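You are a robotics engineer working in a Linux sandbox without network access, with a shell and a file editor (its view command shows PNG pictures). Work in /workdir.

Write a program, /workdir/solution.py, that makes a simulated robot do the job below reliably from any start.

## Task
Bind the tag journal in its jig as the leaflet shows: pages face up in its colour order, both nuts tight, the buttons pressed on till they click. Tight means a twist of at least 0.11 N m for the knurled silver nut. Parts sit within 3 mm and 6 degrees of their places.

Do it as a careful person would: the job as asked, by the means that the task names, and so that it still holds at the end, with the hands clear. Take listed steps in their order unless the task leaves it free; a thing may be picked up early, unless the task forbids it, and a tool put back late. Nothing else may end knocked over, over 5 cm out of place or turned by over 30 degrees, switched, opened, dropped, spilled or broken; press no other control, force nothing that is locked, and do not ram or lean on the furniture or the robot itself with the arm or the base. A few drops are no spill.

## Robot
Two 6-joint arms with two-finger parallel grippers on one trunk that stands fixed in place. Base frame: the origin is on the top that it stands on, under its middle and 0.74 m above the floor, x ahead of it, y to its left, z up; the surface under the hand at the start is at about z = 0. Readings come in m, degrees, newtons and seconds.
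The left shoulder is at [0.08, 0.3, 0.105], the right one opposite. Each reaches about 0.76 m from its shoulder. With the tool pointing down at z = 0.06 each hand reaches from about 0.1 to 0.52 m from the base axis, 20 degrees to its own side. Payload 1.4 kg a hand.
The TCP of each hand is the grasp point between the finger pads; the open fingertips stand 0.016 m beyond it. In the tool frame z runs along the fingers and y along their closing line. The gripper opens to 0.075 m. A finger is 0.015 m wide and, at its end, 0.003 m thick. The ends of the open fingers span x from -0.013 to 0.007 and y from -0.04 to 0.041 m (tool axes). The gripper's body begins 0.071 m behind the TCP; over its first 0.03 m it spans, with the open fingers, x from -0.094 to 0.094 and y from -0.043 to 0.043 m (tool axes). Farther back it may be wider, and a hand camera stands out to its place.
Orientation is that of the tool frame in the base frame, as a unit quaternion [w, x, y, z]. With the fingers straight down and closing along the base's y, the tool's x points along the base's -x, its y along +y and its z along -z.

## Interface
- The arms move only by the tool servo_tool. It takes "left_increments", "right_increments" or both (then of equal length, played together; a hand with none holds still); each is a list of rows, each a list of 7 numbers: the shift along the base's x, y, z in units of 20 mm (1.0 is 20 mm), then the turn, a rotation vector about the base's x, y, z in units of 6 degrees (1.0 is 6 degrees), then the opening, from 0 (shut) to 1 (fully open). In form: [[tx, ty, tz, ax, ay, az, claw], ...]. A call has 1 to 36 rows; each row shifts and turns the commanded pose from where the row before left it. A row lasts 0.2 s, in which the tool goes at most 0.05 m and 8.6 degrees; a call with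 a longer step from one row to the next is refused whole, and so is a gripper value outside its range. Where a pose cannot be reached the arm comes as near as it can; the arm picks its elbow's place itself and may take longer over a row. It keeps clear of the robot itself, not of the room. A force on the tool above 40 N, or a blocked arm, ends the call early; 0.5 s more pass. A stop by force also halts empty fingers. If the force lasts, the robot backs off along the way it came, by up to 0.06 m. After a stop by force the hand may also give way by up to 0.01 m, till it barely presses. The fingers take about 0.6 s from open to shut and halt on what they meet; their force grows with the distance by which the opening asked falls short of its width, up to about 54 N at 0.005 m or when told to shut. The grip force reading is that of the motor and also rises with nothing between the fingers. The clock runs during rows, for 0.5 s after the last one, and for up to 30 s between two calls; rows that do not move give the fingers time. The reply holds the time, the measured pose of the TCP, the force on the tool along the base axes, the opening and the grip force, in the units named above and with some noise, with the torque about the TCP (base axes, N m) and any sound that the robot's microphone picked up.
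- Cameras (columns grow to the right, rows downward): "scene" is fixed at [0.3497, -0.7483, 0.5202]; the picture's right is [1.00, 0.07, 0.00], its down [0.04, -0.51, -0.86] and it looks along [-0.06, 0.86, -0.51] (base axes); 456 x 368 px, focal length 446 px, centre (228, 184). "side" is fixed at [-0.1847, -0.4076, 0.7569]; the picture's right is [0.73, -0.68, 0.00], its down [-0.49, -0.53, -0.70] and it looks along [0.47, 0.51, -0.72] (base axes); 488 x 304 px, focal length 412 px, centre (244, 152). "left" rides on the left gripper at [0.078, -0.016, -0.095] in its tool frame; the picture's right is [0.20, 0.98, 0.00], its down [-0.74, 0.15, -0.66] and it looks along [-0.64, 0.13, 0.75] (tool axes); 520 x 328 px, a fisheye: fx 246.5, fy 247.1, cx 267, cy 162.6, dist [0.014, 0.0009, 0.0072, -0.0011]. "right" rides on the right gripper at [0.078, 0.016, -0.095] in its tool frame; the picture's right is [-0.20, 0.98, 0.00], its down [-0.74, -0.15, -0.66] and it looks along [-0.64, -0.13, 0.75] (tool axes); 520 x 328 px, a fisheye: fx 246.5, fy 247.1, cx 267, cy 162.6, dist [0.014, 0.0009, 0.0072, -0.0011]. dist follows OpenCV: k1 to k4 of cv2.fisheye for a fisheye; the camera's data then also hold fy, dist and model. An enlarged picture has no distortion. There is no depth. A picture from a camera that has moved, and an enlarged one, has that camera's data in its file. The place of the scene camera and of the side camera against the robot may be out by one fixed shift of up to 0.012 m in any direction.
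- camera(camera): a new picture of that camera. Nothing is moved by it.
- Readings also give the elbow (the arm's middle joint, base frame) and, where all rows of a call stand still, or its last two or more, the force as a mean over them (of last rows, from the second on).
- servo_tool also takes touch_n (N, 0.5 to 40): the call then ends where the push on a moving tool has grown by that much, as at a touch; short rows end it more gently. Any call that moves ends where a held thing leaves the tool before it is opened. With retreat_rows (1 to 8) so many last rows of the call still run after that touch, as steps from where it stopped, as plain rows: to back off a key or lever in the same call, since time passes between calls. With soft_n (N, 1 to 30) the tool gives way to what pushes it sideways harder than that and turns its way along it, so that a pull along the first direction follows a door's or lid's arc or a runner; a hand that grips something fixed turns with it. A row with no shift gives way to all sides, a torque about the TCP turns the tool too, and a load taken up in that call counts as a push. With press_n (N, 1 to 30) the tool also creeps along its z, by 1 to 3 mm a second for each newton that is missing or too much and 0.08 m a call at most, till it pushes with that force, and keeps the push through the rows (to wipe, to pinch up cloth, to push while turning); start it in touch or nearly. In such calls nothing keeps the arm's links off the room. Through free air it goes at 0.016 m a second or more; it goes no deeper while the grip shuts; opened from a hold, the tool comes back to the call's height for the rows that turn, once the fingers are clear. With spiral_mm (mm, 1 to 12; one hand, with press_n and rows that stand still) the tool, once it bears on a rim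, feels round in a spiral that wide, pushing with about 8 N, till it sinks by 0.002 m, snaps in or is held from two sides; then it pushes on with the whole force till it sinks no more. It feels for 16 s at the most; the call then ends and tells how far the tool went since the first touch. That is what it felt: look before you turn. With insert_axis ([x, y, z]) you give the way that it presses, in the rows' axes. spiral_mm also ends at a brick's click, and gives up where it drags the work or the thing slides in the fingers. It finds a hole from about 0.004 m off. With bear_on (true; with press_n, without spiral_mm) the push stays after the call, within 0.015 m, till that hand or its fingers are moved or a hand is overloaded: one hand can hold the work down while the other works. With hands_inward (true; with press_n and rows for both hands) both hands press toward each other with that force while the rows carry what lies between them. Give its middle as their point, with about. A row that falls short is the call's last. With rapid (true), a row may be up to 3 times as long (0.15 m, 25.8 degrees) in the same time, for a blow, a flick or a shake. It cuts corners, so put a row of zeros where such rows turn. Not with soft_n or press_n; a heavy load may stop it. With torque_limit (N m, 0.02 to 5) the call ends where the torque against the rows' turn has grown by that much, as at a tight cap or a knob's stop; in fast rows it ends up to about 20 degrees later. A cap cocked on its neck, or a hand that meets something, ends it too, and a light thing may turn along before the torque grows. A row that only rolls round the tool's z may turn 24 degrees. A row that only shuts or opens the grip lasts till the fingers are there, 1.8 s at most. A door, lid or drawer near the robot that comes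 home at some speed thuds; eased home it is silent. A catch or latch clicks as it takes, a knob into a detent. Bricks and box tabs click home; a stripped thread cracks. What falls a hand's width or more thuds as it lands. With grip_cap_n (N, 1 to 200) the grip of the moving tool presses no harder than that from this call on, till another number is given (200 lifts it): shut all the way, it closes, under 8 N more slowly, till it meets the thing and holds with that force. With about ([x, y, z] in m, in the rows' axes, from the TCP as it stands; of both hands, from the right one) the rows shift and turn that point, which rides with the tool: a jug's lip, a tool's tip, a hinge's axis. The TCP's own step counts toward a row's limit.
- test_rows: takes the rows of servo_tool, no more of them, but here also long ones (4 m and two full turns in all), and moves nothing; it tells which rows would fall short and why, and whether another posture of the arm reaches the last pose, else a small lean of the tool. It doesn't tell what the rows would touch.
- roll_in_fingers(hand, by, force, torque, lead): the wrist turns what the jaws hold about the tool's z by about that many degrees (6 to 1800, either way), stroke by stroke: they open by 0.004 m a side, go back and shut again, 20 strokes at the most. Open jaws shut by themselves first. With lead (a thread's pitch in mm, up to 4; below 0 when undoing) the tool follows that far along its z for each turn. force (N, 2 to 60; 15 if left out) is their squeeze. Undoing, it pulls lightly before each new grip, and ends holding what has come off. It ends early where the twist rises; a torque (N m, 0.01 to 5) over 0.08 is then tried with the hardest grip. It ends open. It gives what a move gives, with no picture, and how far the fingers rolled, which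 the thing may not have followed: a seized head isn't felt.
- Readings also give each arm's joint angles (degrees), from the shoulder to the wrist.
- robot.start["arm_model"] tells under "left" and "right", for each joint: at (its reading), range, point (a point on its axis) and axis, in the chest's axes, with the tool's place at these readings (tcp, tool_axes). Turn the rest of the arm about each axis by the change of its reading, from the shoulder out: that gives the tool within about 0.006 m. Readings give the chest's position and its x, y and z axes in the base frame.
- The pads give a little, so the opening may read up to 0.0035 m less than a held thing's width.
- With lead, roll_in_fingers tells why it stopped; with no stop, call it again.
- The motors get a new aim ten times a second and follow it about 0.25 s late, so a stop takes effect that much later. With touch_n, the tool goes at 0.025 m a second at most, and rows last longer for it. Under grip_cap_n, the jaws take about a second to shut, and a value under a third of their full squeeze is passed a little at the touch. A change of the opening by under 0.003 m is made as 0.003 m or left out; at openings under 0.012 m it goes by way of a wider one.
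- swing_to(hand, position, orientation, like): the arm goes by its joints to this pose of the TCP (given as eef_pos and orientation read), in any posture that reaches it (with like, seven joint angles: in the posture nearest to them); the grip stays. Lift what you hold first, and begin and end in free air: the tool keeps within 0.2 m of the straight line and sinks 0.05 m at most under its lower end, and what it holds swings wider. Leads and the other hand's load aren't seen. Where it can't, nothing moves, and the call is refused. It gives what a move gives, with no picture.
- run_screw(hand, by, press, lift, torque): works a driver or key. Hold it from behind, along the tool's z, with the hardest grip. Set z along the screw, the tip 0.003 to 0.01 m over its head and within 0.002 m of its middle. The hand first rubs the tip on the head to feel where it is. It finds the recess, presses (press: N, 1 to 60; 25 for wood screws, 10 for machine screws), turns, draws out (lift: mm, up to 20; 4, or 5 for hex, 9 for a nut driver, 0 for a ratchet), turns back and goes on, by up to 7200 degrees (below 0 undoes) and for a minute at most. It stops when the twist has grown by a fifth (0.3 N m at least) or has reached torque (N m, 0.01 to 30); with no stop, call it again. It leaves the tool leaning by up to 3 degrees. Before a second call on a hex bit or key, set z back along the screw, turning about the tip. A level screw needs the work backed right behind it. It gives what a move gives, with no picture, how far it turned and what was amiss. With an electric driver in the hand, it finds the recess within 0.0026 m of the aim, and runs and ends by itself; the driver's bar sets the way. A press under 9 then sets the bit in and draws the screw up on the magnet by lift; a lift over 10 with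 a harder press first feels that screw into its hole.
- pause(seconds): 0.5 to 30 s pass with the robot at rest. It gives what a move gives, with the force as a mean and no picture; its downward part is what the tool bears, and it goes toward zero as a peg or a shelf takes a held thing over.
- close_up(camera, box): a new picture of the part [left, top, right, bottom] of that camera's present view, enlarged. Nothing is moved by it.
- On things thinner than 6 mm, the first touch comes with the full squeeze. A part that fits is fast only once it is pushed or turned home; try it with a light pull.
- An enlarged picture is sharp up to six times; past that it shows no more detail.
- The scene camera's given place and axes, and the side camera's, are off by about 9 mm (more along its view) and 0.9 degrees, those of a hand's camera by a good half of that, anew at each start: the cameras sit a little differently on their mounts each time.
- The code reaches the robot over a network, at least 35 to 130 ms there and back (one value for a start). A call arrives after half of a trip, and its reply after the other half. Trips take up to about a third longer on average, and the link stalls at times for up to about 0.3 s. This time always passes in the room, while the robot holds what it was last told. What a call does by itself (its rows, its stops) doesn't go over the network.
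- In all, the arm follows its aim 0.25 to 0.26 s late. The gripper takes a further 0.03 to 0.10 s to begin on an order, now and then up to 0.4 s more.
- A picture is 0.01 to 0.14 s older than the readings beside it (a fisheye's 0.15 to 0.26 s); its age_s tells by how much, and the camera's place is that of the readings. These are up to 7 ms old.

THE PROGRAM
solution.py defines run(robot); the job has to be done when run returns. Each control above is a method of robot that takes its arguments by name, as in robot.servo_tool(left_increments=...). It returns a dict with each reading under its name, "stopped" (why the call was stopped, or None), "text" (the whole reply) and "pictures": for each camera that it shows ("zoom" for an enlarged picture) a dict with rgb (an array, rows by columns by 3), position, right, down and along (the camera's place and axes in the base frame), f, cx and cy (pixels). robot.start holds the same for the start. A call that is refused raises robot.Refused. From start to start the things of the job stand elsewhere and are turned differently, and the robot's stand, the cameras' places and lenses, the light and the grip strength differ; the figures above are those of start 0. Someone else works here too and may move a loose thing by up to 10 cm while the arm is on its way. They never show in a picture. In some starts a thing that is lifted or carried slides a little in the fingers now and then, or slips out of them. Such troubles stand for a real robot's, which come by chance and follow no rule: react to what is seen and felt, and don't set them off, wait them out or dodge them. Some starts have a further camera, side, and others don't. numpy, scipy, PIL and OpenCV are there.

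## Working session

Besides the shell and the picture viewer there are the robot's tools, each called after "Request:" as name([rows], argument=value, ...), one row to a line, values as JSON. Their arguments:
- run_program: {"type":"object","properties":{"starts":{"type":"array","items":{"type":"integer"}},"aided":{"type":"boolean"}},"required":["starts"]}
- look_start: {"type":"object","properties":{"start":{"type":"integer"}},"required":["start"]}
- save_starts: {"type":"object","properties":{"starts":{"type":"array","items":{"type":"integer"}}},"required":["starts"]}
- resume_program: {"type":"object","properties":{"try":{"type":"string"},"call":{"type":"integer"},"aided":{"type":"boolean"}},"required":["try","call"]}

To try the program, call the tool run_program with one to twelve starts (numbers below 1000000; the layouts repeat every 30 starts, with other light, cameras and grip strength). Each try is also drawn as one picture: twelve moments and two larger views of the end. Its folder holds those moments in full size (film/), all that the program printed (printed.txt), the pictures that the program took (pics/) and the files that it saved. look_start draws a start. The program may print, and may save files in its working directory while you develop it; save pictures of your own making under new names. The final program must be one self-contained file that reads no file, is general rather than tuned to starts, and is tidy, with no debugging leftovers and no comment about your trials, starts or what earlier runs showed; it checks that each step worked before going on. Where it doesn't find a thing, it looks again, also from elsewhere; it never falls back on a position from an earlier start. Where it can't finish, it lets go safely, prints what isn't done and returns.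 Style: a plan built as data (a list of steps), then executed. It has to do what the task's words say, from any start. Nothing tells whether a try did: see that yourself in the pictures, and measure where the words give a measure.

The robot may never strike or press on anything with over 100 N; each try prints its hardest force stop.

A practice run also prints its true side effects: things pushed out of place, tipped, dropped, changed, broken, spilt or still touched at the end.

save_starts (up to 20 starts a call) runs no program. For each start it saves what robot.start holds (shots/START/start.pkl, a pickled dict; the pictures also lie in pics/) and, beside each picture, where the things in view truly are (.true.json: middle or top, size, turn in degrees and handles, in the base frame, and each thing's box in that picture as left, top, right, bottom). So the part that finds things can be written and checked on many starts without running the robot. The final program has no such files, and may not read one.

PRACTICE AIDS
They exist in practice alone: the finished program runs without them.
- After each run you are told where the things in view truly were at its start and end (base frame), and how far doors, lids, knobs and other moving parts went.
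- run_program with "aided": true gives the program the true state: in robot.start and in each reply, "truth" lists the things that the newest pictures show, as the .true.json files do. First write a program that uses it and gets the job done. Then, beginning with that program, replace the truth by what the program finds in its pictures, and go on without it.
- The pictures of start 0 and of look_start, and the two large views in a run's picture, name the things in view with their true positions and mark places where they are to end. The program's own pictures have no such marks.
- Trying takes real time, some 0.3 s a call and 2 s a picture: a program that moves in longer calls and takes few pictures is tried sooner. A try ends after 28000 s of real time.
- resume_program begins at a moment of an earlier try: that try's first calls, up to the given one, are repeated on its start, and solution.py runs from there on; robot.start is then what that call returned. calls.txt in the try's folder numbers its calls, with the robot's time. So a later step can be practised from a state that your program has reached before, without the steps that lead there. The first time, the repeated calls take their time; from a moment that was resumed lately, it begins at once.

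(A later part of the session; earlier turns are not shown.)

Request:
run_program(starts=[247,248,249,250,251,252,253,254,255,256,265,295], aided=true)

```text
start 247: the program ran to its end; ended at 1721 s after 918 calls; force stops 0; side effects: none; picture: runs/042_start247/film.png
truly, at the start (base frame, m): black tag page middle [0.243, 0.395, 0.02], turned -90.0 degrees; brown spacer strip middle [0.233, 0.28, 0.019], turned -90.0 degrees; pink tag page middle [0.338, -0.095, 0.02], turned -90.0 degrees; brown spacer strip middle [0.233, 0.224, 0.019], turned -90.0 degrees; cream tag page middle [0.433, 0.245, 0.02], turned -90.0 degrees; brown spacer strip middle [0.233, 0.168, 0.019], turned -90.0 degrees; teal tag page middle [0.338, 0.395, 0.02], turned -90.0 degrees; brown spacer strip middle [0.233, 0.112, 0.019], turned -90.0 degrees; yellow tag page middle [0.338, 0.245, 0.02], turned -90.0 degrees; brown spacer strip middle [0.233, 0.056, 0.019], turned -90.0 degrees; purple tag page middle [0.433, 0.395, 0.02], turned -90.0 degrees; brown spacer strip middle [0.233, 0.0, 0.019], turned -90.0 degrees; red front cover middle [0.433, -0.095, 0.022], turned -90.0 degrees; brass binding bar middle [0.233, -0.08, 0.019], turned -90.0 degrees; knurled silver nut middle [0.12, 0.095, 0.006], turned -107.0 degrees; knurled silver nut middle [0.173, -0.16, 0.006], turned 83.0 degrees
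truly, at the end (base frame, m): black tag page middle [0.348, 0.08, 0.016], turned -90.0 degrees; brown spacer strip middle [0.348, 0.134, 0.017], turned -90.0 degrees; pink tag page middle [0.348, 0.08, 0.021], turned -90.0 degrees; brown spacer strip middle [0.348, 0.133, 0.022], turned -90.0 degrees; cream tag page middle [0.349, 0.079, 0.027], turned -90.0 degrees; brown spacer strip middle [0.349, 0.133, 0.027], turned -91.0 degrees; teal tag page middle [0.348, 0.079, 0.032], turned -90.0 degrees; brown spacer strip middle [0.349, 0.133, 0.033], turned -90.0 degrees; yellow tag page middle [0.349, 0.079, 0.037], turned -90.0 degrees; brown spacer strip middle [0.349, 0.133, 0.038], turned -90.0 degrees; purple tag page middle [0.348, 0.079, 0.043], turned -91.0 degrees; brown spacer strip middle [0.348, 0.133, 0.043], turned -90.0 degrees; red front cover middle [0.348, 0.081, 0.05], turned -90.0 degrees; brass binding bar middle [0.348, 0.134, 0.05], turned -91.0 degrees; knurled silver nut middle [0.33, 0.134, 0.057], turned -144.0 degrees; knurled silver nut middle [0.366, 0.133, 0.057], turned 166.0 degrees
The journal is bound.

start 248: the program ran to its end; ended at 1876 s after 934 calls; force stops 0; side effects: none; picture: runs/042_start248/film.png
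truly, at the start (base frame, m): black tag page middle [0.243, 0.295, 0.02], turned -90.0 degrees; brown spacer strip middle [0.233, 0.18, 0.019], turned -90.0 degrees; pink tag page middle [0.338, -0.195, 0.02], turned -90.0 degrees; brown spacer strip middle [0.233, 0.124, 0.019], turned -90.0 degrees; cream tag page middle [0.433, 0.145, 0.02], turned -90.0 degrees; brown spacer strip middle [0.233, 0.068, 0.019], turned -90.0 degrees; teal tag page middle [0.338, 0.295, 0.02], turned -90.0 degrees; brown spacer strip middle [0.233, 0.012, 0.019], turned -90.0 degrees; yellow tag page middle [0.338, 0.145, 0.02], turned -90.0 degrees; brown spacer strip middle [0.233, -0.044, 0.019], turned -90.0 degrees; purple tag page middle [0.433, 0.295, 0.02], turned -90.0 degrees; brown spacer strip middle [0.233, -0.1, 0.019], turned -90.0 degrees; red front cover middle [0.433, -0.195, 0.022], turned -90.0 degrees; brass binding bar middle [0.233, -0.18, 0.019], turned -90.0 degrees; knurled silver nut middle [0.286, -0.125, 0.015], turned -175.0 degrees; knurled silver nut middle [0.218, -0.368, 0.015], turned 150.0 degrees
truly, at the end (base frame, m): black tag page middle [0.35, -0.02, 0.016], turned -89.0 degrees; brown spacer strip middle [0.348, 0.033, 0.017], turned -89.0 degrees; pink tag page middle [0.348, -0.021, 0.021], turned -90.0 degrees; brown spacer strip middle [0.348, 0.033, 0.022], turned -90.0 degrees; cream tag page middle [0.349, -0.021, 0.027], turned -90.0 degrees; brown spacer strip middle [0.349, 0.033, 0.027], turned -90.0 degrees; teal tag page middle [0.349, -0.021, 0.032], turned -90.0 degrees; brown spacer strip middle [0.349, 0.032, 0.032], turned -90.0 degrees; yellow tag page middle [0.349, -0.021, 0.037], turned -90.0 degrees; brown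 spacer strip middle [0.349, 0.032, 0.037], turned -91.0 degrees; purple tag page middle [0.348, -0.021, 0.043], turned -91.0 degrees; brown spacer strip middle [0.349, 0.032, 0.042], turned -91.0 degrees; red front cover middle [0.348, -0.02, 0.05], turned -91.0 degrees; brass binding bar middle [0.348, 0.034, 0.05], turned -90.0 degrees; knurled silver nut middle [0.331, 0.033, 0.057], turned 177.0 degrees; knurled silver nut middle [0.367, 0.033, 0.057], turned 172.0 degrees
The journal is bound.

start 249: the program ran to its end; ended at 1723 s after 914 calls; force stops 0; side effects: none; picture: runs/042_start249/film.png
truly, at the start (base frame, m): black tag page middle [0.243, 0.395, 0.02], turned -90.0 degrees; brown spacer strip middle [0.233, 0.28, 0.019], turned -90.0 degrees; pink tag page middle [0.338, -0.095, 0.02], turned -90.0 degrees; brown spacer strip middle [0.233, 0.224, 0.019], turned -90.0 degrees; cream tag page middle [0.433, 0.245, 0.02], turned -90.0 degrees; brown spacer strip middle [0.233, 0.168, 0.019], turned -90.0 degrees; teal tag page middle [0.338, 0.395, 0.02], turned -90.0 degrees; brown spacer strip middle [0.233, 0.112, 0.019], turned -90.0 degrees; yellow tag page middle [0.338, 0.245, 0.02], turned -90.0 degrees; brown spacer strip middle [0.233, 0.056, 0.019], turned -90.0 degrees; purple tag page middle [0.433, 0.395, 0.02], turned -90.0 degrees; brown spacer strip middle [0.233, 0.0, 0.019], turned -90.0 degrees; red front cover middle [0.433, -0.095, 0.022], turned -90.0 degrees; brass binding bar middle [0.233, -0.08, 0.019], turned -90.0 degrees; knurled silver nut middle [0.148, 0.034, 0.006], turned -101.0 degrees; knurled silver nut middle [0.299, -0.267, 0.015], turned -180.0 degrees
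truly, at the end (base frame, m): black tag page middle [0.349, 0.08, 0.016], turned -90.0 degrees; brown spacer strip middle [0.349, 0.133, 0.017], turned -90.0 degrees; pink tag page middle [0.349, 0.08, 0.021], turned -90.0 degrees; brown spacer strip middle [0.349, 0.133, 0.022], turned -90.0 degrees; cream tag page middle [0.35, 0.08, 0.027], turned -90.0 degrees; brown spacer strip middle [0.349, 0.133, 0.027], turned -90.0 degrees; teal tag page middle [0.35, 0.08, 0.032], turned -90.0 degrees; brown spacer strip middle [0.349, 0.132, 0.033], turned -90.0 degrees; yellow tag page middle [0.349, 0.079, 0.037], turned -90.0 degrees; brown spacer strip middle [0.349, 0.132, 0.038], turned -90.0 degrees; purple tag page middle [0.349, 0.079, 0.043], turned -90.0 degrees; brown spacer strip middle [0.349, 0.133, 0.043], turned -90.0 degrees; red front cover middle [0.348, 0.08, 0.05], turned -90.0 degrees; brass binding bar middle [0.348, 0.134, 0.05], turned -90.0 degrees; knurled silver nut middle [0.331, 0.133, 0.057], turned 110.0 degrees; knurled silver nut middle [0.367, 0.133, 0.057], turned -57.0 degrees
The journal is bound.

start 250: the program ran to its end; ended at 1728 s after 867 calls; force stops 0; side effects: none; picture: runs/042_start250/film.png
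truly, at the start (base frame, m): black tag page middle [0.243, 0.195, 0.02], turned -90.0 degrees; brown spacer strip middle [0.233, 0.08, 0.019], turned -90.0 degrees; pink tag page middle [0.338, -0.295, 0.02], turned -90.0 degrees; brown spacer strip middle [0.233, 0.024, 0.019], turned -90.0 degrees; cream tag page middle [0.433, 0.045, 0.02], turned -90.0 degrees; brown spacer strip middle [0.233, -0.032, 0.019], turned -90.0 degrees; teal tag page middle [0.338, 0.195, 0.02], turned -90.0 degrees; brown spacer strip middle [0.233, -0.088, 0.019], turned -90.0 degrees; yellow tag page middle [0.338, 0.045, 0.02], turned -90.0 degrees; brown spacer strip middle [0.233, -0.144, 0.019], turned -90.0 degrees; purple tag page middle [0.433, 0.195, 0.02], turned -90.0 degrees; brown spacer strip middle [0.233, -0.2, 0.019], turned -90.0 degrees; red front cover middle [0.433, -0.295, 0.022], turned -90.0 degrees; brass binding bar middle [0.233, -0.28, 0.019], turned -90.0 degrees; knurled silver nut middle [0.272, -0.406, 0.015], turned -125.0 degrees; knurled silver nut middle [0.256, -0.456, 0.015], turned -164.0 degrees
truly, at the end (base frame, m): black tag page middle [0.348, -0.121, 0.016], turned -91.0 degrees; brown spacer strip middle [0.349, -0.067, 0.017], turned -91.0 degrees; pink tag page middle [0.348, -0.12, 0.021], turned -91.0 degrees; brown spacer strip middle [0.349, -0.067, 0.022], turned -91.0 degrees; cream tag page middle [0.348, -0.121, 0.027], turned -91.0 degrees; brown spacer strip middle [0.349, -0.067, 0.027], turned -91.0 degrees; teal tag page middle [0.348, -0.12, 0.032], turned -91.0 degrees; brown spacer strip middle [0.349, -0.067, 0.033], turned -91.0 degrees; yellow tag page middle [0.348, -0.121, 0.037], turned -91.0 degrees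; brown spacer strip middle [0.349, -0.067, 0.038], turned -90.0 degrees; purple tag page middle [0.348, -0.121, 0.043], turned -91.0 degrees; brown spacer strip middle [0.349, -0.067, 0.043], turned -90.0 degrees; red front cover middle [0.348, -0.119, 0.05], turned -91.0 degrees; brass binding bar middle [0.348, -0.066, 0.05], turned -91.0 degrees; knurled silver nut middle [0.33, -0.066, 0.058], turned 171.0 degrees; knurled silver nut middle [0.366, -0.067, 0.057], turned 58.0 degrees
The journal is bound.

start 251: the program ran to its end; ended at 1729 s after 905 calls; force stops 0; side effects: none; picture: runs/042_start251/film.png
truly, at the start (base frame, m): black tag page middle [0.243, 0.195, 0.02], turned -90.0 degrees; brown spacer strip middle [0.233, 0.08, 0.019], turned -90.0 degrees; pink tag page middle [0.338, -0.295, 0.02], turned -90.0 degrees; brown spacer strip middle [0.233, 0.024, 0.019], turned -90.0 degrees; cream tag page middle [0.433, 0.045, 0.02], turned -90.0 degrees; brown spacer strip middle [0.233, -0.032, 0.019], turned -90.0 degrees; teal tag page middle [0.338, 0.195, 0.02], turned -90.0 degrees; brown spacer strip middle [0.233, -0.088, 0.019], turned -90.0 degrees; yellow tag page middle [0.338, 0.045, 0.02], turned -90.0 degrees; brown spacer strip middle [0.233, -0.144, 0.019], turned -90.0 degrees; purple tag page middle [0.433, 0.195, 0.02], turned -90.0 degrees; brown spacer strip middle [0.233, -0.2, 0.019], turned -90.0 degrees; red front cover middle [0.433, -0.295, 0.022], turned -90.0 degrees; brass binding bar middle [0.233, -0.28, 0.019], turned -90.0 degrees; knurled silver nut middle [0.168, -0.044, 0.006], turned -25.0 degrees; knurled silver nut middle [0.251, -0.49, 0.015], turned 34.0 degrees
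truly, at the end (base frame, m): black tag page middle [0.348, -0.12, 0.016], turned -91.0 degrees; brown spacer strip middle [0.348, -0.067, 0.017], turned -91.0 degrees; pink tag page middle [0.348, -0.12, 0.021], turned -91.0 degrees; brown spacer strip middle [0.349, -0.067, 0.022], turned -91.0 degrees; cream tag page middle [0.348, -0.121, 0.027], turned -91.0 degrees; brown spacer strip middle [0.349, -0.067, 0.027], turned -91.0 degrees; teal tag page middle [0.348, -0.121, 0.032], turned -91.0 degrees; brown spacer strip middle [0.349, -0.068, 0.033], turned -91.0 degrees; yellow tag page middle [0.348, -0.121, 0.037], turned -90.0 degrees; brown spacer strip middle [0.348, -0.068, 0.038], turned -90.0 degrees; purple tag page middle [0.349, -0.121, 0.043], turned -90.0 degrees; brown spacer strip middle [0.348, -0.067, 0.043], turned -91.0 degrees; red front cover middle [0.348, -0.12, 0.05], turned -91.0 degrees; brass binding bar middle [0.348, -0.066, 0.05], turned -91.0 degrees; knurled silver nut middle [0.33, -0.067, 0.057], turned 126.0 degrees; knurled silver nut middle [0.366, -0.067, 0.057], turned -119.0 degrees
The journal is bound.

start 252: the program ran to its end; ended at 1651 s after 868 calls; force stops 0; side effects: none; picture: runs/042_start252/film.png
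truly, at the start (base frame, m): black tag page middle [0.243, 0.245, 0.02], turned -90.0 degrees; brown spacer strip middle [0.233, 0.13, 0.019], turned -90.0 degrees; pink tag page middle [0.338, -0.245, 0.02], turned -90.0 degrees; brown spacer strip middle [0.233, 0.074, 0.019], turned -90.0 degrees; cream tag page middle [0.433, 0.095, 0.02], turned -90.0 degrees; brown spacer strip middle [0.233, 0.018, 0.019], turned -90.0 degrees; teal tag page middle [0.338, 0.245, 0.02], turned -90.0 degrees; brown spacer strip middle [0.233, -0.038, 0.019], turned -90.0 degrees; yellow tag page middle [0.338, 0.095, 0.02], turned -90.0 degrees; brown spacer strip middle [0.233, -0.094, 0.019], turned -90.0 degrees; purple tag page middle [0.433, 0.245, 0.02], turned -90.0 degrees; brown spacer strip middle [0.233, -0.15, 0.019], turned -90.0 degrees; red front cover middle [0.433, -0.245, 0.022], turned -90.0 degrees; brass binding bar middle [0.233, -0.23, 0.019], turned -90.0 degrees; knurled silver nut middle [0.146, -0.164, 0.006], turned 141.0 degrees; knurled silver nut middle [0.257, -0.19, 0.015], turned -71.0 degrees
truly, at the end (base frame, m): black tag page middle [0.348, -0.069, 0.016], turned -91.0 degrees; brown spacer strip middle [0.349, -0.016, 0.017], turned -90.0 degrees; pink tag page middle [0.348, -0.07, 0.021], turned -90.0 degrees; brown spacer strip middle [0.348, -0.016, 0.022], turned -90.0 degrees; cream tag page middle [0.348, -0.07, 0.027], turned -90.0 degrees; brown spacer strip middle [0.348, -0.017, 0.027], turned -90.0 degrees; teal tag page middle [0.349, -0.07, 0.032], turned -90.0 degrees; brown spacer strip middle [0.349, -0.017, 0.033], turned -90.0 degrees; yellow tag page middle [0.349, -0.07, 0.037], turned -90.0 degrees; brown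 spacer strip middle [0.349, -0.017, 0.038], turned -91.0 degrees; purple tag page middle [0.348, -0.07, 0.043], turned -91.0 degrees; brown spacer strip middle [0.349, -0.017, 0.043], turned -91.0 degrees; red front cover middle [0.347, -0.069, 0.05], turned -91.0 degrees; brass binding bar middle [0.348, -0.016, 0.05], turned -91.0 degrees; knurled silver nut middle [0.33, -0.016, 0.057], turned -164.0 degrees; knurled silver nut middle [0.366, -0.017, 0.057], turned -31.0 degrees
The journal is bound.

start 253: the program ran to its end; ended at 1598 s after 857 calls; force stops 0; side effects: none; picture: runs/042_start253/film.png
truly, at the start (base frame, m): black tag page middle [0.243, 0.345, 0.02], turned -90.0 degrees; brown spacer strip middle [0.233, 0.23, 0.019], turned -90.0 degrees; pink tag page middle [0.338, -0.145, 0.02], turned -90.0 degrees; brown spacer strip middle [0.233, 0.174, 0.019], turned -90.0 degrees; cream tag page middle [0.433, 0.195, 0.02], turned -90.0 degrees; brown spacer strip middle [0.233, 0.118, 0.019], turned -90.0 degrees; teal tag page middle [0.338, 0.345, 0.02], turned -90.0 degrees; brown spacer strip middle [0.233, 0.062, 0.019], turned -90.0 degrees; yellow tag page middle [0.338, 0.195, 0.02], turned -90.0 degrees; brown spacer strip middle [0.233, 0.006, 0.019], turned -90.0 degrees; purple tag page middle [0.433, 0.345, 0.02], turned -90.0 degrees; brown spacer strip middle [0.233, -0.05, 0.019], turned -90.0 degrees; red front cover middle [0.433, -0.145, 0.022], turned -90.0 degrees; brass binding bar middle [0.233, -0.13, 0.019], turned -90.0 degrees; knurled silver nut middle [0.164, 0.104, 0.006], turned -171.0 degrees; knurled silver nut middle [0.295, -0.315, 0.015], turned 102.0 degrees
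truly, at the end (base frame, m): black tag page middle [0.349, 0.029, 0.016], turned -90.0 degrees; brown spacer strip middle [0.349, 0.083, 0.017], turned -90.0 degrees; pink tag page middle [0.348, 0.029, 0.021], turned -90.0 degrees; brown spacer strip middle [0.348, 0.083, 0.022], turned -90.0 degrees; cream tag page middle [0.348, 0.029, 0.027], turned -90.0 degrees; brown spacer strip middle [0.349, 0.082, 0.027], turned -90.0 degrees; teal tag page middle [0.349, 0.029, 0.032], turned -90.0 degrees; brown spacer strip middle [0.349, 0.082, 0.033], turned -90.0 degrees; yellow tag page middle [0.35, 0.029, 0.037], turned -89.0 degrees; brown spacer strip middle [0.349, 0.082, 0.038], turned -90.0 degrees; purple tag page middle [0.349, 0.029, 0.043], turned -91.0 degrees; brown spacer strip middle [0.349, 0.082, 0.043], turned -90.0 degrees; red front cover middle [0.348, 0.03, 0.05], turned -90.0 degrees; brass binding bar middle [0.348, 0.084, 0.05], turned -91.0 degrees; knurled silver nut middle [0.331, 0.083, 0.057], turned 95.0 degrees; knurled silver nut middle [0.367, 0.083, 0.057], turned -47.0 degrees
The journal is bound.

start 254: the program ran to its end; ended at 1530 s after 849 calls; force stops 0; side effects: none; picture: runs/042_start254/film.png
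truly, at the start (base frame, m): black tag page middle [0.243, 0.395, 0.02], turned -90.0 degrees; brown spacer strip middle [0.233, 0.28, 0.019], turned -90.0 degrees; pink tag page middle [0.338, -0.095, 0.02], turned -90.0 degrees; brown spacer strip middle [0.233, 0.224, 0.019], turned -90.0 degrees; cream tag page middle [0.433, 0.245, 0.02], turned -90.0 degrees; brown spacer strip middle [0.233, 0.168, 0.019], turned -90.0 degrees; teal tag page middle [0.338, 0.395, 0.02], turned -90.0 degrees; brown spacer strip middle [0.233, 0.112, 0.019], turned -90.0 degrees; yellow tag page middle [0.338, 0.245, 0.02], turned -90.0 degrees; brown spacer strip middle [0.233, 0.056, 0.019], turned -90.0 degrees; purple tag page middle [0.433, 0.395, 0.02], turned -90.0 degrees; brown spacer strip middle [0.233, 0.0, 0.019], turned -90.0 degrees; red front cover middle [0.433, -0.095, 0.022], turned -90.0 degrees; brass binding bar middle [0.233, -0.08, 0.019], turned -90.0 degrees; knurled silver nut middle [0.273, -0.244, 0.015], turned -116.0 degrees; large cream button middle [0.355, -0.282, 0.014], turned 174.0 degrees
truly, at the end (base frame, m): black tag page middle [0.348, 0.08, 0.016], turned -90.0 degrees; brown spacer strip middle [0.349, 0.133, 0.017], turned -90.0 degrees; pink tag page middle [0.348, 0.08, 0.021], turned -90.0 degrees; brown spacer strip middle [0.348, 0.133, 0.022], turned -90.0 degrees; cream tag page middle [0.348, 0.079, 0.027], turned -90.0 degrees; brown spacer strip middle [0.349, 0.133, 0.027], turned -90.0 degrees; teal tag page middle [0.348, 0.08, 0.032], turned -90.0 degrees; brown spacer strip middle [0.348, 0.132, 0.033], turned -90.0 degrees; yellow tag page middle [0.349, 0.079, 0.037], turned -90.0 degrees; brown spacer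 strip middle [0.348, 0.132, 0.038], turned -90.0 degrees; purple tag page middle [0.348, 0.079, 0.043], turned -90.0 degrees; brown spacer strip middle [0.348, 0.133, 0.043], turned -90.0 degrees; red front cover middle [0.348, 0.08, 0.05], turned -91.0 degrees; brass binding bar middle [0.348, 0.134, 0.05], turned -91.0 degrees; knurled silver nut middle [0.331, 0.133, 0.057], turned 0.0 degrees; knurled silver nut middle [0.367, 0.133, 0.057], turned -45.0 degrees
The journal is bound.

start 255: the program ran to its end; ended at 1616 s after 871 calls; force stops 0; side effects: none; picture: runs/042_start255/film.png
truly, at the start (base frame, m): black tag page middle [0.243, 0.295, 0.02], turned -90.0 degrees; brown spacer strip middle [0.233, 0.18, 0.019], turned -90.0 degrees; pink tag page middle [0.338, -0.195, 0.02], turned -90.0 degrees; brown spacer strip middle [0.233, 0.124, 0.019], turned -90.0 degrees; cream tag page middle [0.433, 0.145, 0.02], turned -90.0 degrees; brown spacer strip middle [0.233, 0.068, 0.019], turned -90.0 degrees; teal tag page middle [0.338, 0.295, 0.02], turned -90.0 degrees; brown spacer strip middle [0.233, 0.012, 0.019], turned -90.0 degrees; yellow tag page middle [0.338, 0.145, 0.02], turned -90.0 degrees; brown spacer strip middle [0.233, -0.044, 0.019], turned -90.0 degrees; purple tag page middle [0.433, 0.295, 0.02], turned -90.0 degrees; brown spacer strip middle [0.233, -0.1, 0.019], turned -90.0 degrees; red front cover middle [0.433, -0.195, 0.022], turned -90.0 degrees; brass binding bar middle [0.233, -0.18, 0.019], turned -90.0 degrees; knurled silver nut middle [0.292, -0.334, 0.015], turned 45.0 degrees; knurled silver nut middle [0.203, -0.139, 0.015], turned -107.0 degrees
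truly, at the end (base frame, m): black tag page middle [0.349, -0.02, 0.016], turned -90.0 degrees; brown spacer strip middle [0.349, 0.033, 0.017], turned -90.0 degrees; pink tag page middle [0.349, -0.021, 0.021], turned -90.0 degrees; brown spacer strip middle [0.349, 0.033, 0.022], turned -90.0 degrees; cream tag page middle [0.349, -0.021, 0.027], turned -89.0 degrees; brown spacer strip middle [0.349, 0.033, 0.027], turned -89.0 degrees; teal tag page middle [0.35, -0.021, 0.032], turned -89.0 degrees; brown spacer strip middle [0.349, 0.032, 0.033], turned -90.0 degrees; yellow tag page middle [0.349, -0.021, 0.037], turned -90.0 degrees; brown spacer strip middle [0.349, 0.032, 0.038], turned -90.0 degrees; purple tag page middle [0.35, -0.021, 0.043], turned -89.0 degrees; brown spacer strip middle [0.348, 0.033, 0.043], turned -91.0 degrees; red front cover middle [0.348, -0.02, 0.05], turned -91.0 degrees; brass binding bar middle [0.348, 0.034, 0.05], turned -91.0 degrees; knurled silver nut middle [0.366, 0.033, 0.057], turned 115.0 degrees; knurled silver nut middle [0.33, 0.033, 0.057], turned 121.0 degrees
The journal is bound.

start 256: the program ran to its end; ended at 1964 s after 864 calls; force stops 0; side effects: none; picture: runs/042_start256/film.png
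truly, at the start (base frame, m): black tag page middle [0.243, 0.095, 0.02], turned -90.0 degrees; brown spacer strip middle [0.233, -0.02, 0.019], turned -90.0 degrees; pink tag page middle [0.338, -0.395, 0.02], turned -90.0 degrees; brown spacer strip middle [0.233, -0.076, 0.019], turned -90.0 degrees; cream tag page middle [0.433, -0.055, 0.02], turned -90.0 degrees; brown spacer strip middle [0.233, -0.132, 0.019], turned -90.0 degrees; teal tag page middle [0.338, 0.095, 0.02], turned -90.0 degrees; brown spacer strip middle [0.233, -0.188, 0.019], turned -90.0 degrees; yellow tag page middle [0.338, -0.055, 0.02], turned -90.0 degrees; brown spacer strip middle [0.233, -0.244, 0.019], turned -90.0 degrees; purple tag page middle [0.433, 0.095, 0.02], turned -90.0 degrees; brown spacer strip middle [0.233, -0.3, 0.019], turned -90.0 degrees; red front cover middle [0.433, -0.395, 0.022], turned -90.0 degrees; brass binding bar middle [0.233, -0.38, 0.019], turned -90.0 degrees; large cream button middle [0.361, -0.492, 0.014], turned 96.0 degrees; small teal button middle [0.399, -0.587, 0.014], turned 70.0 degrees
truly, at the end (base frame, m): black tag page middle [0.348, -0.219, 0.016], turned -91.0 degrees; brown spacer strip middle [0.348, -0.166, 0.017], turned -90.0 degrees; pink tag page middle [0.348, -0.22, 0.021], turned -90.0 degrees; brown spacer strip middle [0.348, -0.166, 0.022], turned -90.0 degrees; cream tag page middle [0.349, -0.219, 0.027], turned -90.0 degrees; brown spacer strip middle [0.348, -0.166, 0.028], turned -90.0 degrees; teal tag page middle [0.338, 0.095, 0.02], turned -90.0 degrees; brown spacer strip middle [0.233, -0.188, 0.019], turned -90.0 degrees; yellow tag page middle [0.338, -0.055, 0.02], turned -90.0 degrees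; brown spacer strip middle [0.233, -0.244, 0.019], turned -90.0 degrees; purple tag page middle [0.433, 0.095, 0.02], turned -90.0 degrees; brown spacer strip middle [0.233, -0.3, 0.019], turned -90.0 degrees; red front cover middle [0.433, -0.395, 0.022], turned -90.0 degrees; brass binding bar middle [0.233, -0.38, 0.019], turned -90.0 degrees; knurled silver nut middle [0.173, -0.586, 0.006], turned 9.0 degrees; knurled silver nut middle [0.174, -0.358, 0.009], turned -20.0 degrees
thread the cream page on the posts: the cream page does not sit in the fingers as it should
thread the teal page on the posts: the teal page could not be taken
thread the teal page on the posts: the teal page could not be taken
thread the teal page on the posts: the teal page could not be taken
thread the teal page on the posts: the teal page could not be taken
thread the teal page on the posts: the teal page could not be taken
thread the teal page on the posts: the teal page could not be taken
thread the teal page on the posts: the teal page could not be taken
Not done: thread the teal page on the posts; thread the spacer on the posts; thread the yellow page on the posts; thread the spacer on the posts; thread the purple page on the posts; thread the spacer on the posts; thread the red cover on the posts; thread the brass bar on the posts; set on the first nut; run the first nut down; set on the second nut; tighten the second nut; tighten the first nut; make sure of the second nut; press on the teal button; press on the cream button; look the journal over

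start 265: the program ran to its end; ended at 1799 s after 992 calls; force stops 0; side effects: none; picture: runs/042_start265/film.png
truly, at the start (base frame, m): black tag page middle [0.243, 0.395, 0.02], turned -90.0 degrees; brown spacer strip middle [0.233, 0.28, 0.019], turned -90.0 degrees; pink tag page middle [0.338, -0.095, 0.02], turned -90.0 degrees; brown spacer strip middle [0.233, 0.224, 0.019], turned -90.0 degrees; cream tag page middle [0.433, 0.245, 0.02], turned -90.0 degrees; brown spacer strip middle [0.233, 0.168, 0.019], turned -90.0 degrees; teal tag page middle [0.338, 0.395, 0.02], turned -90.0 degrees; brown spacer strip middle [0.233, 0.112, 0.019], turned -90.0 degrees; yellow tag page middle [0.338, 0.245, 0.02], turned -90.0 degrees; brown spacer strip middle [0.233, 0.056, 0.019], turned -90.0 degrees; purple tag page middle [0.433, 0.395, 0.02], turned -90.0 degrees; brown spacer strip middle [0.233, 0.0, 0.019], turned -90.0 degrees; red front cover middle [0.433, -0.095, 0.022], turned -90.0 degrees; brass binding bar middle [0.233, -0.08, 0.019], turned -90.0 degrees; knurled silver nut middle [0.1, 0.088, 0.006], turned 76.0 degrees; knurled silver nut middle [0.234, -0.037, 0.015], turned -137.0 degrees
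truly, at the end (base frame, m): black tag page middle [0.348, 0.08, 0.016], turned -90.0 degrees; brown spacer strip middle [0.349, 0.133, 0.017], turned -91.0 degrees; pink tag page middle [0.348, 0.08, 0.021], turned -91.0 degrees; brown spacer strip middle [0.349, 0.132, 0.022], turned -90.0 degrees; cream tag page middle [0.349, 0.08, 0.027], turned -90.0 degrees; brown spacer strip middle [0.349, 0.133, 0.027], turned -90.0 degrees; teal tag page middle [0.349, 0.079, 0.032], turned -90.0 degrees; brown spacer strip middle [0.349, 0.132, 0.033], turned -90.0 degrees; yellow tag page middle [0.348, 0.079, 0.037], turned -90.0 degrees; brown spacer strip middle [0.349, 0.132, 0.038], turned -90.0 degrees; purple tag page middle [0.349, 0.079, 0.043], turned -91.0 degrees; brown spacer strip middle [0.348, 0.132, 0.043], turned -90.0 degrees; red front cover middle [0.348, 0.08, 0.05], turned -90.0 degrees; brass binding bar middle [0.348, 0.134, 0.05], turned -91.0 degrees; knurled silver nut middle [0.331, 0.133, 0.057], turned 101.0 degrees; knurled silver nut middle [0.367, 0.133, 0.057], turned -106.0 degrees
thread the brass bar on the posts: the brass bar slipped out of the fingers
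set on the first nut: the nut slipped out of the fingers
press on the teal button: the teal button has not clicked on, or has come loose again
The journal is bound.

start 295: the program ran to its end; ended at 1727 s after 937 calls; force stops 0; side effects: none; picture: runs/042_start295/film.png
truly, at the start (base frame, m): black tag page middle [0.243, 0.395, 0.02], turned -90.0 degrees; brown spacer strip middle [0.233, 0.28, 0.019], turned -90.0 degrees; pink tag page middle [0.338, -0.095, 0.02], turned -90.0 degrees; brown spacer strip middle [0.233, 0.224, 0.019], turned -90.0 degrees; cream tag page middle [0.433, 0.245, 0.02], turned -90.0 degrees; brown spacer strip middle [0.233, 0.168, 0.019], turned -90.0 degrees; teal tag page middle [0.338, 0.395, 0.02], turned -90.0 degrees; brown spacer strip middle [0.233, 0.112, 0.019], turned -90.0 degrees; yellow tag page middle [0.338, 0.245, 0.02], turned -90.0 degrees; brown spacer strip middle [0.233, 0.056, 0.019], turned -90.0 degrees; purple tag page middle [0.433, 0.395, 0.02], turned -90.0 degrees; brown spacer strip middle [0.233, 0.0, 0.019], turned -90.0 degrees; red front cover middle [0.433, -0.095, 0.022], turned -90.0 degrees; brass binding bar middle [0.233, -0.08, 0.019], turned -90.0 degrees; knurled silver nut middle [0.1, 0.088, 0.006], turned 76.0 degrees; knurled silver nut middle [0.234, -0.037, 0.015], turned -137.0 degrees
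truly, at the end (base frame, m): black tag page middle [0.349, 0.08, 0.016], turned -91.0 degrees; brown spacer strip middle [0.349, 0.133, 0.017], turned -90.0 degrees; pink tag page middle [0.348, 0.08, 0.021], turned -91.0 degrees; cream tag page middle [0.349, 0.079, 0.027], turned -90.0 degrees; brown spacer strip middle [0.349, 0.133, 0.027], turned -90.0 degrees; teal tag page middle [0.349, 0.08, 0.032], turned -90.0 degrees; brown spacer strip middle [0.349, 0.133, 0.033], turned -90.0 degrees; yellow tag page middle [0.348, 0.079, 0.037], turned -91.0 degrees; brown spacer strip middle [0.349, 0.133, 0.038], turned -90.0 degrees; purple tag page middle [0.348, 0.079, 0.043], turned -91.0 degrees; brown spacer strip middle [0.349, 0.133, 0.043], turned -91.0 degrees; red front cover middle [0.347, 0.081, 0.05], turned -91.0 degrees; brass binding bar middle [0.348, 0.134, 0.05], turned -91.0 degrees; knurled silver nut middle [0.331, 0.134, 0.057], turned 89.0 degrees; knurled silver nut middle [0.367, 0.133, 0.057], turned -73.0 degrees; large cream button middle [0.347, 0.042, 0.055], turned 104.0 degrees
press on the teal button: the teal button has not clicked on, or has come loose again
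The journal is bound.
```

```bash
cd /workdir; grep -n "STEP thread the teal" runs/042_start256/trace.txt | head -2; n=$(grep "STEP thread the teal" runs/042_start256/trace.txt | head -1 | sed -E 's/\[([0-9]*)\].*/\1/'); ./tr.py 042:256 $n..$((n+40)) -w 210 | grep -v " wide " | head -60; grep "teal page" runs/042_start256/trace.txt | head -12 | cut -c1-200
```

```text
412:[290] STEP thread the teal page on the posts
[290] obs r spacer True q92 sh0.57 chi1 [-0.7 0.5 0.3 0.1 -0.1 -0.3] at [339.0 -138.6 26.5] T[9,-27,0] y-90 t0
[290] SEATED spacer [-0.5 0.4 0.3 0.0 -0.0 -0.2]
[290] STATE 290 (7, 'thread the spacer on the posts')
[290] STEP thread the teal page on the posts
[290] WAY teal page [328.0 67.5 17.0] [-0.3 0.6 57.0] right cost 40 z [0.2 14.1 -55.2] x [0.0 -1.0] op 74 
[291] servo r 19 tool [327.3 118.6 83.0] lag [-0.2 -0.3 -1.9] F [5 7 2] Mz 0.08 op 66.3 0.1
[292] servo r 3 tool [327.4 118.5 82.7] lag [0.0 -0.2 -1.3] F [0 0 0] Mz 0.0 op 74.5 0.0
[294] obs r teal page False q51/49/41 sh0.65 chi8/4/1 [-3.3 3.0 2.5 0.3 0.0 0.9] at [327.8 121.0 13.9] T[10,27,3] y-90 t0
[295] servo r 8 tool [327.7 120.8 102.4] lag [0.6 2.1 3.3] F [-5 -7 -2] Mz -0.01 op 74.5 0.1
[296] servo r 3 tool [327.7 120.8 102.3] lag [0.3 1.1 1.5] F [-4 -6 -2] Mz 0.02 op 74.5 0.0
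[298] obs r teal page True q95 sh0.85 chi0 [0.0 0.0 -0.0 -0.0 0.0 -0.0] at [323.1 175.9 16.9] L T[14,-27,1] y-90 t0
[298] identify teal page [323.3 175.7 15.0] [0.95, 0.95] T[14,-27,1] y-90 t0
[299] servo r 36 tool [270.7 -459.0 123.6] lag [1.0 0.8 -1.1] F [4 -2 2] Mz -0.03 op 74.5 0.1
[299] WAY teal page [324.2 122.4 19.5] [0.0 0.1 57.0] left cost 59 z [0.4 -19.6 -53.5] x [-0.0 0.9] op 74 
[300] servo l 23 tool [322.7 180.6 86.1] lag [-0.4 1.1 0.7] F [0 0 2] Mz 0.0 op 75.0 0.0
[301] servo l 3 tool [322.6 180.6 86.0] lag [-0.2 0.5 0.2] F [0 0 1] Mz 0.03 op 75.0 0.0
[303] obs l teal page False q30/37/44 sh1.00 chi14/16/15 [2.3 -12.3 10.3 3.1 0.2 -0.9] at [320.7 181.7 16.9] L T[16,-33,1] y-90 t0
[304] servo l 7 tool [315.0 182.2 98.3] lag [0.5 0.5 -1.1] F [0 0 -2] Mz 0.07 op 75.0 0.0
[305] servo l 3 tool [315.0 182.1 98.4] lag [0.2 0.1 -0.4] F [0 -1 -2] Mz 0.04 op 75.0 0.1
[307] obs l teal page True q93 sh1.00 chi0 [-0.0 0.0 0.0 0.0 0.0 -0.0] at [322.6 127.1 17.4] L T[15,21,0] y-90 t0
[307] identify teal page [323.2 124.7 16.6] [0.93, 0.93] T[15,21,0] y-90 t0
[308] servo l 24 tool [270.9 458.7 125.7] lag [0.9 -1.7 0.5] F [0 0 -1] Mz 0.03 op 75.0 0.0
[308] WAY teal page [323.4 73.6 19.9] [0.0 0.0 57.0] right cost 39 z [-0.2 9.9 -56.1] x [0.0 -1.0] op 74 
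[310] servo r 38 tool [328.7 134.5 93.4] lag [-0.2 -0.9 2.1] F [-5 -7 -3] Mz -0.05 op 74.5 0.0
[311] servo r 3 tool [328.7 134.5 93.4] lag [-0.1 -0.5 1.1] F [-5 -6 -2] Mz -0.04 op 74.5 0.0
[313] obs r teal page False q42/29/41 sh0.53 chi4/1/6 [-1.2 1.8 -1.0 -0.1 0.1 0.6] at [322.6 127.1 17.4] L T[15,21,0] y-90 t0
[314] servo r 7 tool [330.9 139.0 101.8] lag [-1.3 -1.1 -0.8] F [3 4 1] Mz 0.02 op 74.5 0.0
[315] servo r 3 tool [330.9 139.0 101.8] lag [-0.7 -0.5 -0.4] F [3 5 2] Mz 0.0 op 74.5 0.0
[317] obs r teal page True q100 sh0.74 chi0 [-0.0 0.0 0.0 0.0 -0.0 0.0] at [319.4 183.3 17.0] L T[17,-35,0] y-90 t0
[317] identify teal page [319.6 183.4 15.8] [1.0, 1.0] T[17,-35,0] y-90 t0
[319] servo r 38 tool [271.1 -458.4 125.6] lag [1.3 1.6 0.6] F [3 -2 1] Mz -0.01 op 74.5 0.0
[319] WAY teal page [320.8 129.9 19.6] [-0.0 0.1 57.0] left cost 57 z [0.5 -19.6 -53.5] x [-0.0 0.9] op 74 
[320] servo l 25 tool [319.5 188.0 86.7] lag [0.1 0.9 1.1] F [0 1 2] Mz -0.01 op 75.0 0.0
[321] servo l 3 tool [319.4 188.0 86.7] lag [-0.0 0.5 0.6] F [0 1 1] Mz 0.02 op 75.0 0.1
[323] obs l teal page False q31/41/41 sh1.00 chi13/19/12 [2.9 -2.8 6.5 -0.1 -0.2 -0.8] at [319.4 183.2 17.0] L T[17,-35,0] y-90 t0
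[324] servo l 7 tool [319.6 188.3 97.7] lag [0.0 0.2 -1.8] F [1 0 -2] Mz -0.01 op 75.0 0.1
[325] servo l 3 tool [319.7 188.3 97.8] lag [0.1 0.1 -0.8] F [1 0 -2] Mz 0.01 op 75.0 0.1
[327] obs l teal page True q93 sh1.00 chi0 [-0.0 0.0 0.0 0.0 0.0 0.0] at [322.6 126.7 17.2] L T[15,22,0] y-90 t0
[327] identify teal page [323.0 124.0 15.3] [0.93, 0.93] T[15,22,0] y-90 t0
[328] servo l 24 tool [271.3 458.9 125.8] lag [1.3 -1.1 0.6] F [1 0 0] Mz 0.06 op 75.0 0.0
[328] WAY teal page [323.4 73.3 19.7] [-0.0 -0.0 57.0] right cost 38 z [-0.1 9.9 -56.1] x [0.0 -1.0] op 74 
[330] servo r 39 tool [329.0 135.3 92.2] lag [0.6 0.9 1.4] F [-1 -1 1] Mz -0.02 op 74.5 0.0
[14]    obs l teal page True q93 sh1.00 chi0 [ 0.0 -0.0 -0.0 -0.0 -0.0 -0.0] at [329.7 126.0  12.5]  T[7,22,1] y-90 t0
[14]   identify teal page [329.8 125.9  12.6] [0.93, 0.93] T[7,22,1] y-90 t0
[40]      wide l teal page True q94 sh0.77 chi3 [ 2.9  1.0  6.2 -0.1  0.2 -0.0] at [319.2 137.1  11.5]  T[18,11,3] y-90 t0
[70]      wide r teal page False q40 sh1.00 chi8 [-3.3 -3.5  1.9 -1.3 -0.7  0.5] at [328.5 123.9   6.5]  T[10,24,8] y-90 t0
[94]      wide r teal page False q51 sh0.61 chi11 [-2.6  4.3  6.8  1.1 -1.2  0.6] at [331.1 113.7   4.7]  T[8,35,9] y-90 t0
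[215]      wide r teal page False q34 sh0.85 chi16 [-6.6 -1.7 -0.9 -0.5  1.2  0.8] at [330.3 116.8   8.3]  T[8,32,7] y-90 t0
[236]      wide r teal page False q23 sh0.66 chi4 [-2.3  1.1  4.5  0.9 -0.6  0.3] at [330.2 116.5   8.4]  T[8,32,7] y-90 t0
[290] STEP thread the teal page on the posts
[290]  WAY teal page [328.0  67.5  17.0] [-0.3  0.6 57.0] right cost 40 z [  0.2  14.1 -55.2] x [ 0.0 -1.0] op 74 
[294]    obs r teal page False q51/49/41 sh0.65 chi8/4/1 [-3.3  3.0  2.5  0.3  0.0  0.9] at [327.8 121.0  13.9]  T[10,27,3] y-90 t0
[298]    obs r teal page True q95 sh0.85 chi0 [ 0.0  0.0 -0.0 -0.0  0.0 -0.0] at [323.1 175.9  16.9] L T[14,-27,1] y-90 t0
[298]   identify teal page [323.3 175.7  15.0] [0.95, 0.95] T[14,-27,1] y-90 t0
```

```bash
cd /workdir; cat show.py | head -30; ./show.py 042:256 293 294 297 298 302 303 306 307 -c 4 -best
```

```text
#!/usr/bin/env python
# show.py RUN idx... [-c cols] [-s scale] [-raw]: pictures of a recorded run with the fits drawn on
from dev import *
a=sys.argv[1:]; opt=lambda k,d:(float(a[a.index(k)+1]) if k in a else d)
run=a[0] if os.path.isdir(a[0]) else (glob.glob(f"runs/{int(a[0].split(':')[0]):03d}_start{a[0].split(':')[1]}") if ':' in a[0] else glob.glob(f'runs/{int(a[0]):03d}_*'))[0]
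L=load(run); k=opt('-s',1); ims=[]
for t in a[1:]:
    if t.startswith('-'): break
    lo,hi=(map(int,t.split('..')) if '..' in t else (int(t),int(t)))
    for i in range(lo,min(hi+1,len(L))):
        if not L[i][2]['pictures']: continue
        im=cv2.resize(pic(L[i])['rgb'],None,fx=k,fy=k,interpolation=cv2.INTER_CUBIC if k>1 else cv2.INTER_AREA); N=[n for n in L[i][2].get('notes',[]) if 'px' in n]
        if '-best' in a and N: N=[max(N,key=lambda n:n['q'])]
        if '-raw' not in a:
            for n in N:
                for (x,y),s in zip((n['px'].astype(float)+.5)*k-.5,n['sure']): cv2.circle(im,(int(x*8),int(y*8)),7,((0,255,0) if n['q']>.7 else (255,0,0)) if s else (0,120,255),-1,cv2.LINE_AA,3)
        ims.append(label(im,f"{i} "+' '.join(f"{n['q']:.2f}" for n in N[:6])))
sheet(ims,int(min(opt('-c',3),len(ims))))
```

View /workdir/pics/m.png

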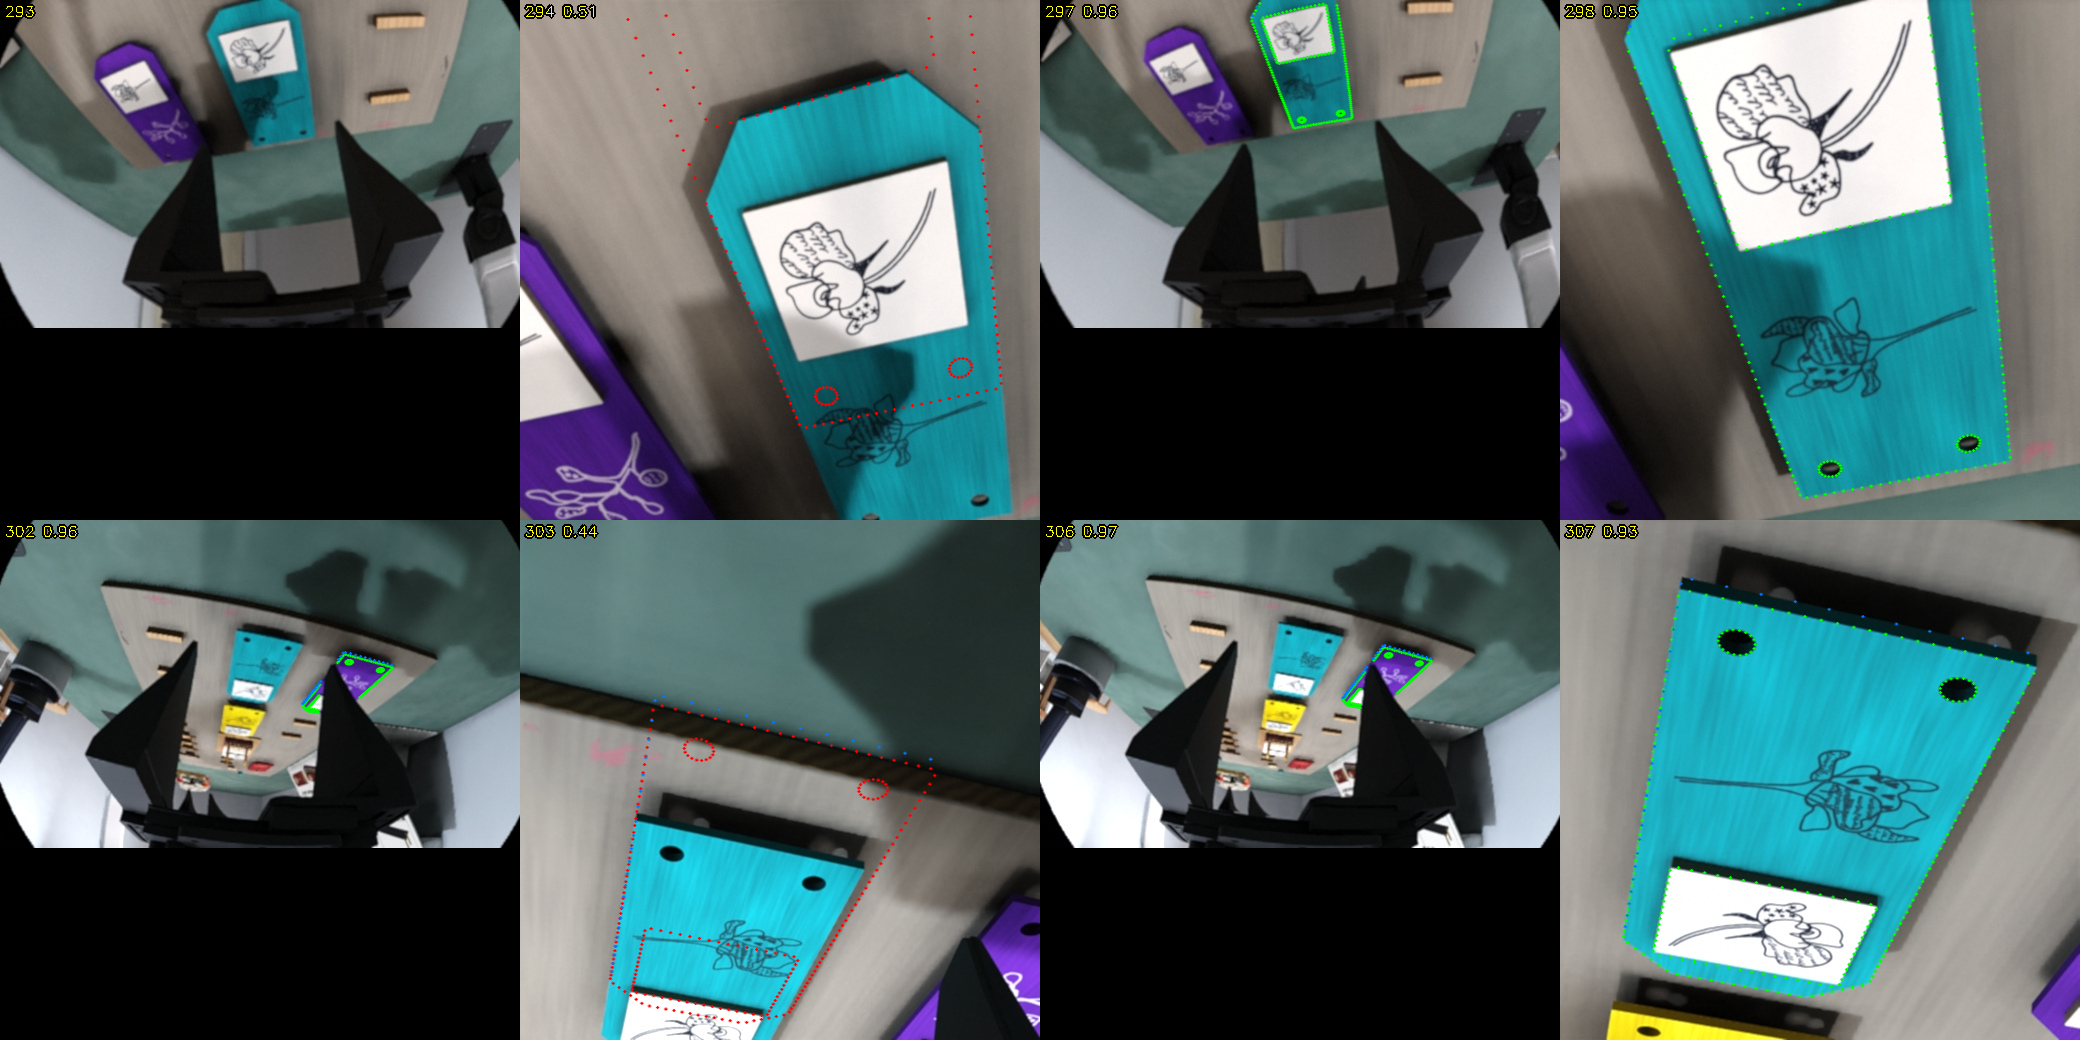

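```bash
cd /workdir; ./tr.py 042:256 0..75 -w 175 | grep -v "servo\|identify None" | head -90
```

```text
[0] STEP find the parts
[4] obs l black page True q82 sh0.57 chi0 [-0.0 -0.3 -0.3 -0.1 -0.1 0.0] at [246.6 152.8 32.2] T[-4,-4,-17] y-90 t0
[4] identify black page [251.2 153.3 33.6] [0.82, 0.77] T[-4,-4,-17] y-90 t0
[14] obs l teal page True q93 sh1.00 chi0 [0.0 -0.0 -0.0 -0.0 -0.0 -0.0] at [329.7 126.0 12.5] T[7,22,1] y-90 t0
[14] identify teal page [329.8 125.9 12.6] [0.93, 0.93] T[7,22,1] y-90 t0
[27] obs l purple page True q82 sh0.74 chi0 [0.1 0.0 -0.1 -0.1 -0.0 -0.0] at [418.0 122.2 5.2] T[14,26,7] y-90 t0
[27] identify purple page [411.9 123.3 11.3] [0.82, 0.82] T[14,26,7] y-90 t0
[32] obs l spacer True q100 sh1.00 chi0 [0.0 0.0 0.1 -0.4 -0.2 0.1] at [221.1 -48.8 19.5] T[12,-27,-2] y-90 t0
[32] identify spacer [220.4 -51.4 16.2] [1.0, 1.0, 1.0] T[12,-27,-2] y-90 t0
[42] obs l spacer True q96 sh1.00 chi1 [-0.6 1.0 0.8 0.1 0.3 -0.3] at [216.5 -85.1 16.8] T[17,9,1] y-90 t0
[42] identify spacer [219.1 -88.7 12.5] [0.97, 0.96, 0.96] T[17,9,1] y-90 t0
[54] obs r jig True q85 sh0.97 chi0 [-0.0 -0.0 0.0 -0.0 0.0 -0.0] at [343.7 -162.7 13.0] L 
[54] identify jig [344.5 -159.4 5.3] [0.85, 0.85] 
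[55] obs r yellow page True q90 sh1.00 chi0 [-0.0 -0.3 0.2 -0.0 0.0 -0.0] at [328.4 1.5 17.1] L T[8,-3,0] y-90 t0
[55] identify yellow page [329.4 6.0 15.6] [0.9, 0.89] T[8,-3,0] y-90 t0
[56] obs r spacer True q100 sh0.83 chi0 [0.0 -0.1 0.1 -0.0 -0.0 -0.0] at [229.3 -188.0 17.0] L T[4,0,0] y-90 t0
[56] identify spacer [228.6 -185.9 13.0] [1.0, 1.0, 1.0] T[4,0,0] y-90 t0
[57] obs r spacer True q100 sh1.00 chi0 [0.0 -0.0 0.1 0.2 -0.1 -0.0] at [230.9 -243.9 17.0] L T[2,0,0] y-90 t0
[57] identify spacer [230.5 -243.1 14.0] [1.0, 1.0, 1.0] T[2,0,0] y-90 t0
[71] obs r cream page True q81 sh1.00 chi0 [0.0 0.0 0.0 0.0 -0.0 0.0] at [421.2 28.8 14.4] T[11,-30,3] y-90 t0
[71] identify cream page [421.7 29.4 13.6] [0.81, 0.81] T[11,-30,3] y-90 t0
[72] obs r spacer True q100 sh1.00 chi0 [0.0 -0.0 0.0 0.1 -0.0 -0.0] at [219.3 5.4 17.1] L T[14,-25,0] y-90 t0
[72] identify spacer [218.2 6.3 16.7] [1.0, 1.0, 1.0] T[14,-25,0] y-90 t0
[75] obs r spacer True q100 sh1.00 chi0 [-0.4 0.4 0.5 0.1 0.2 -0.2] at [226.5 -281.5 16.9] L T[6,-18,1] y-90 t0
[75] identify spacer [228.7 -284.2 12.2] [1.0, 1.0, 1.0] T[6,-18,1] y-90 t0
```

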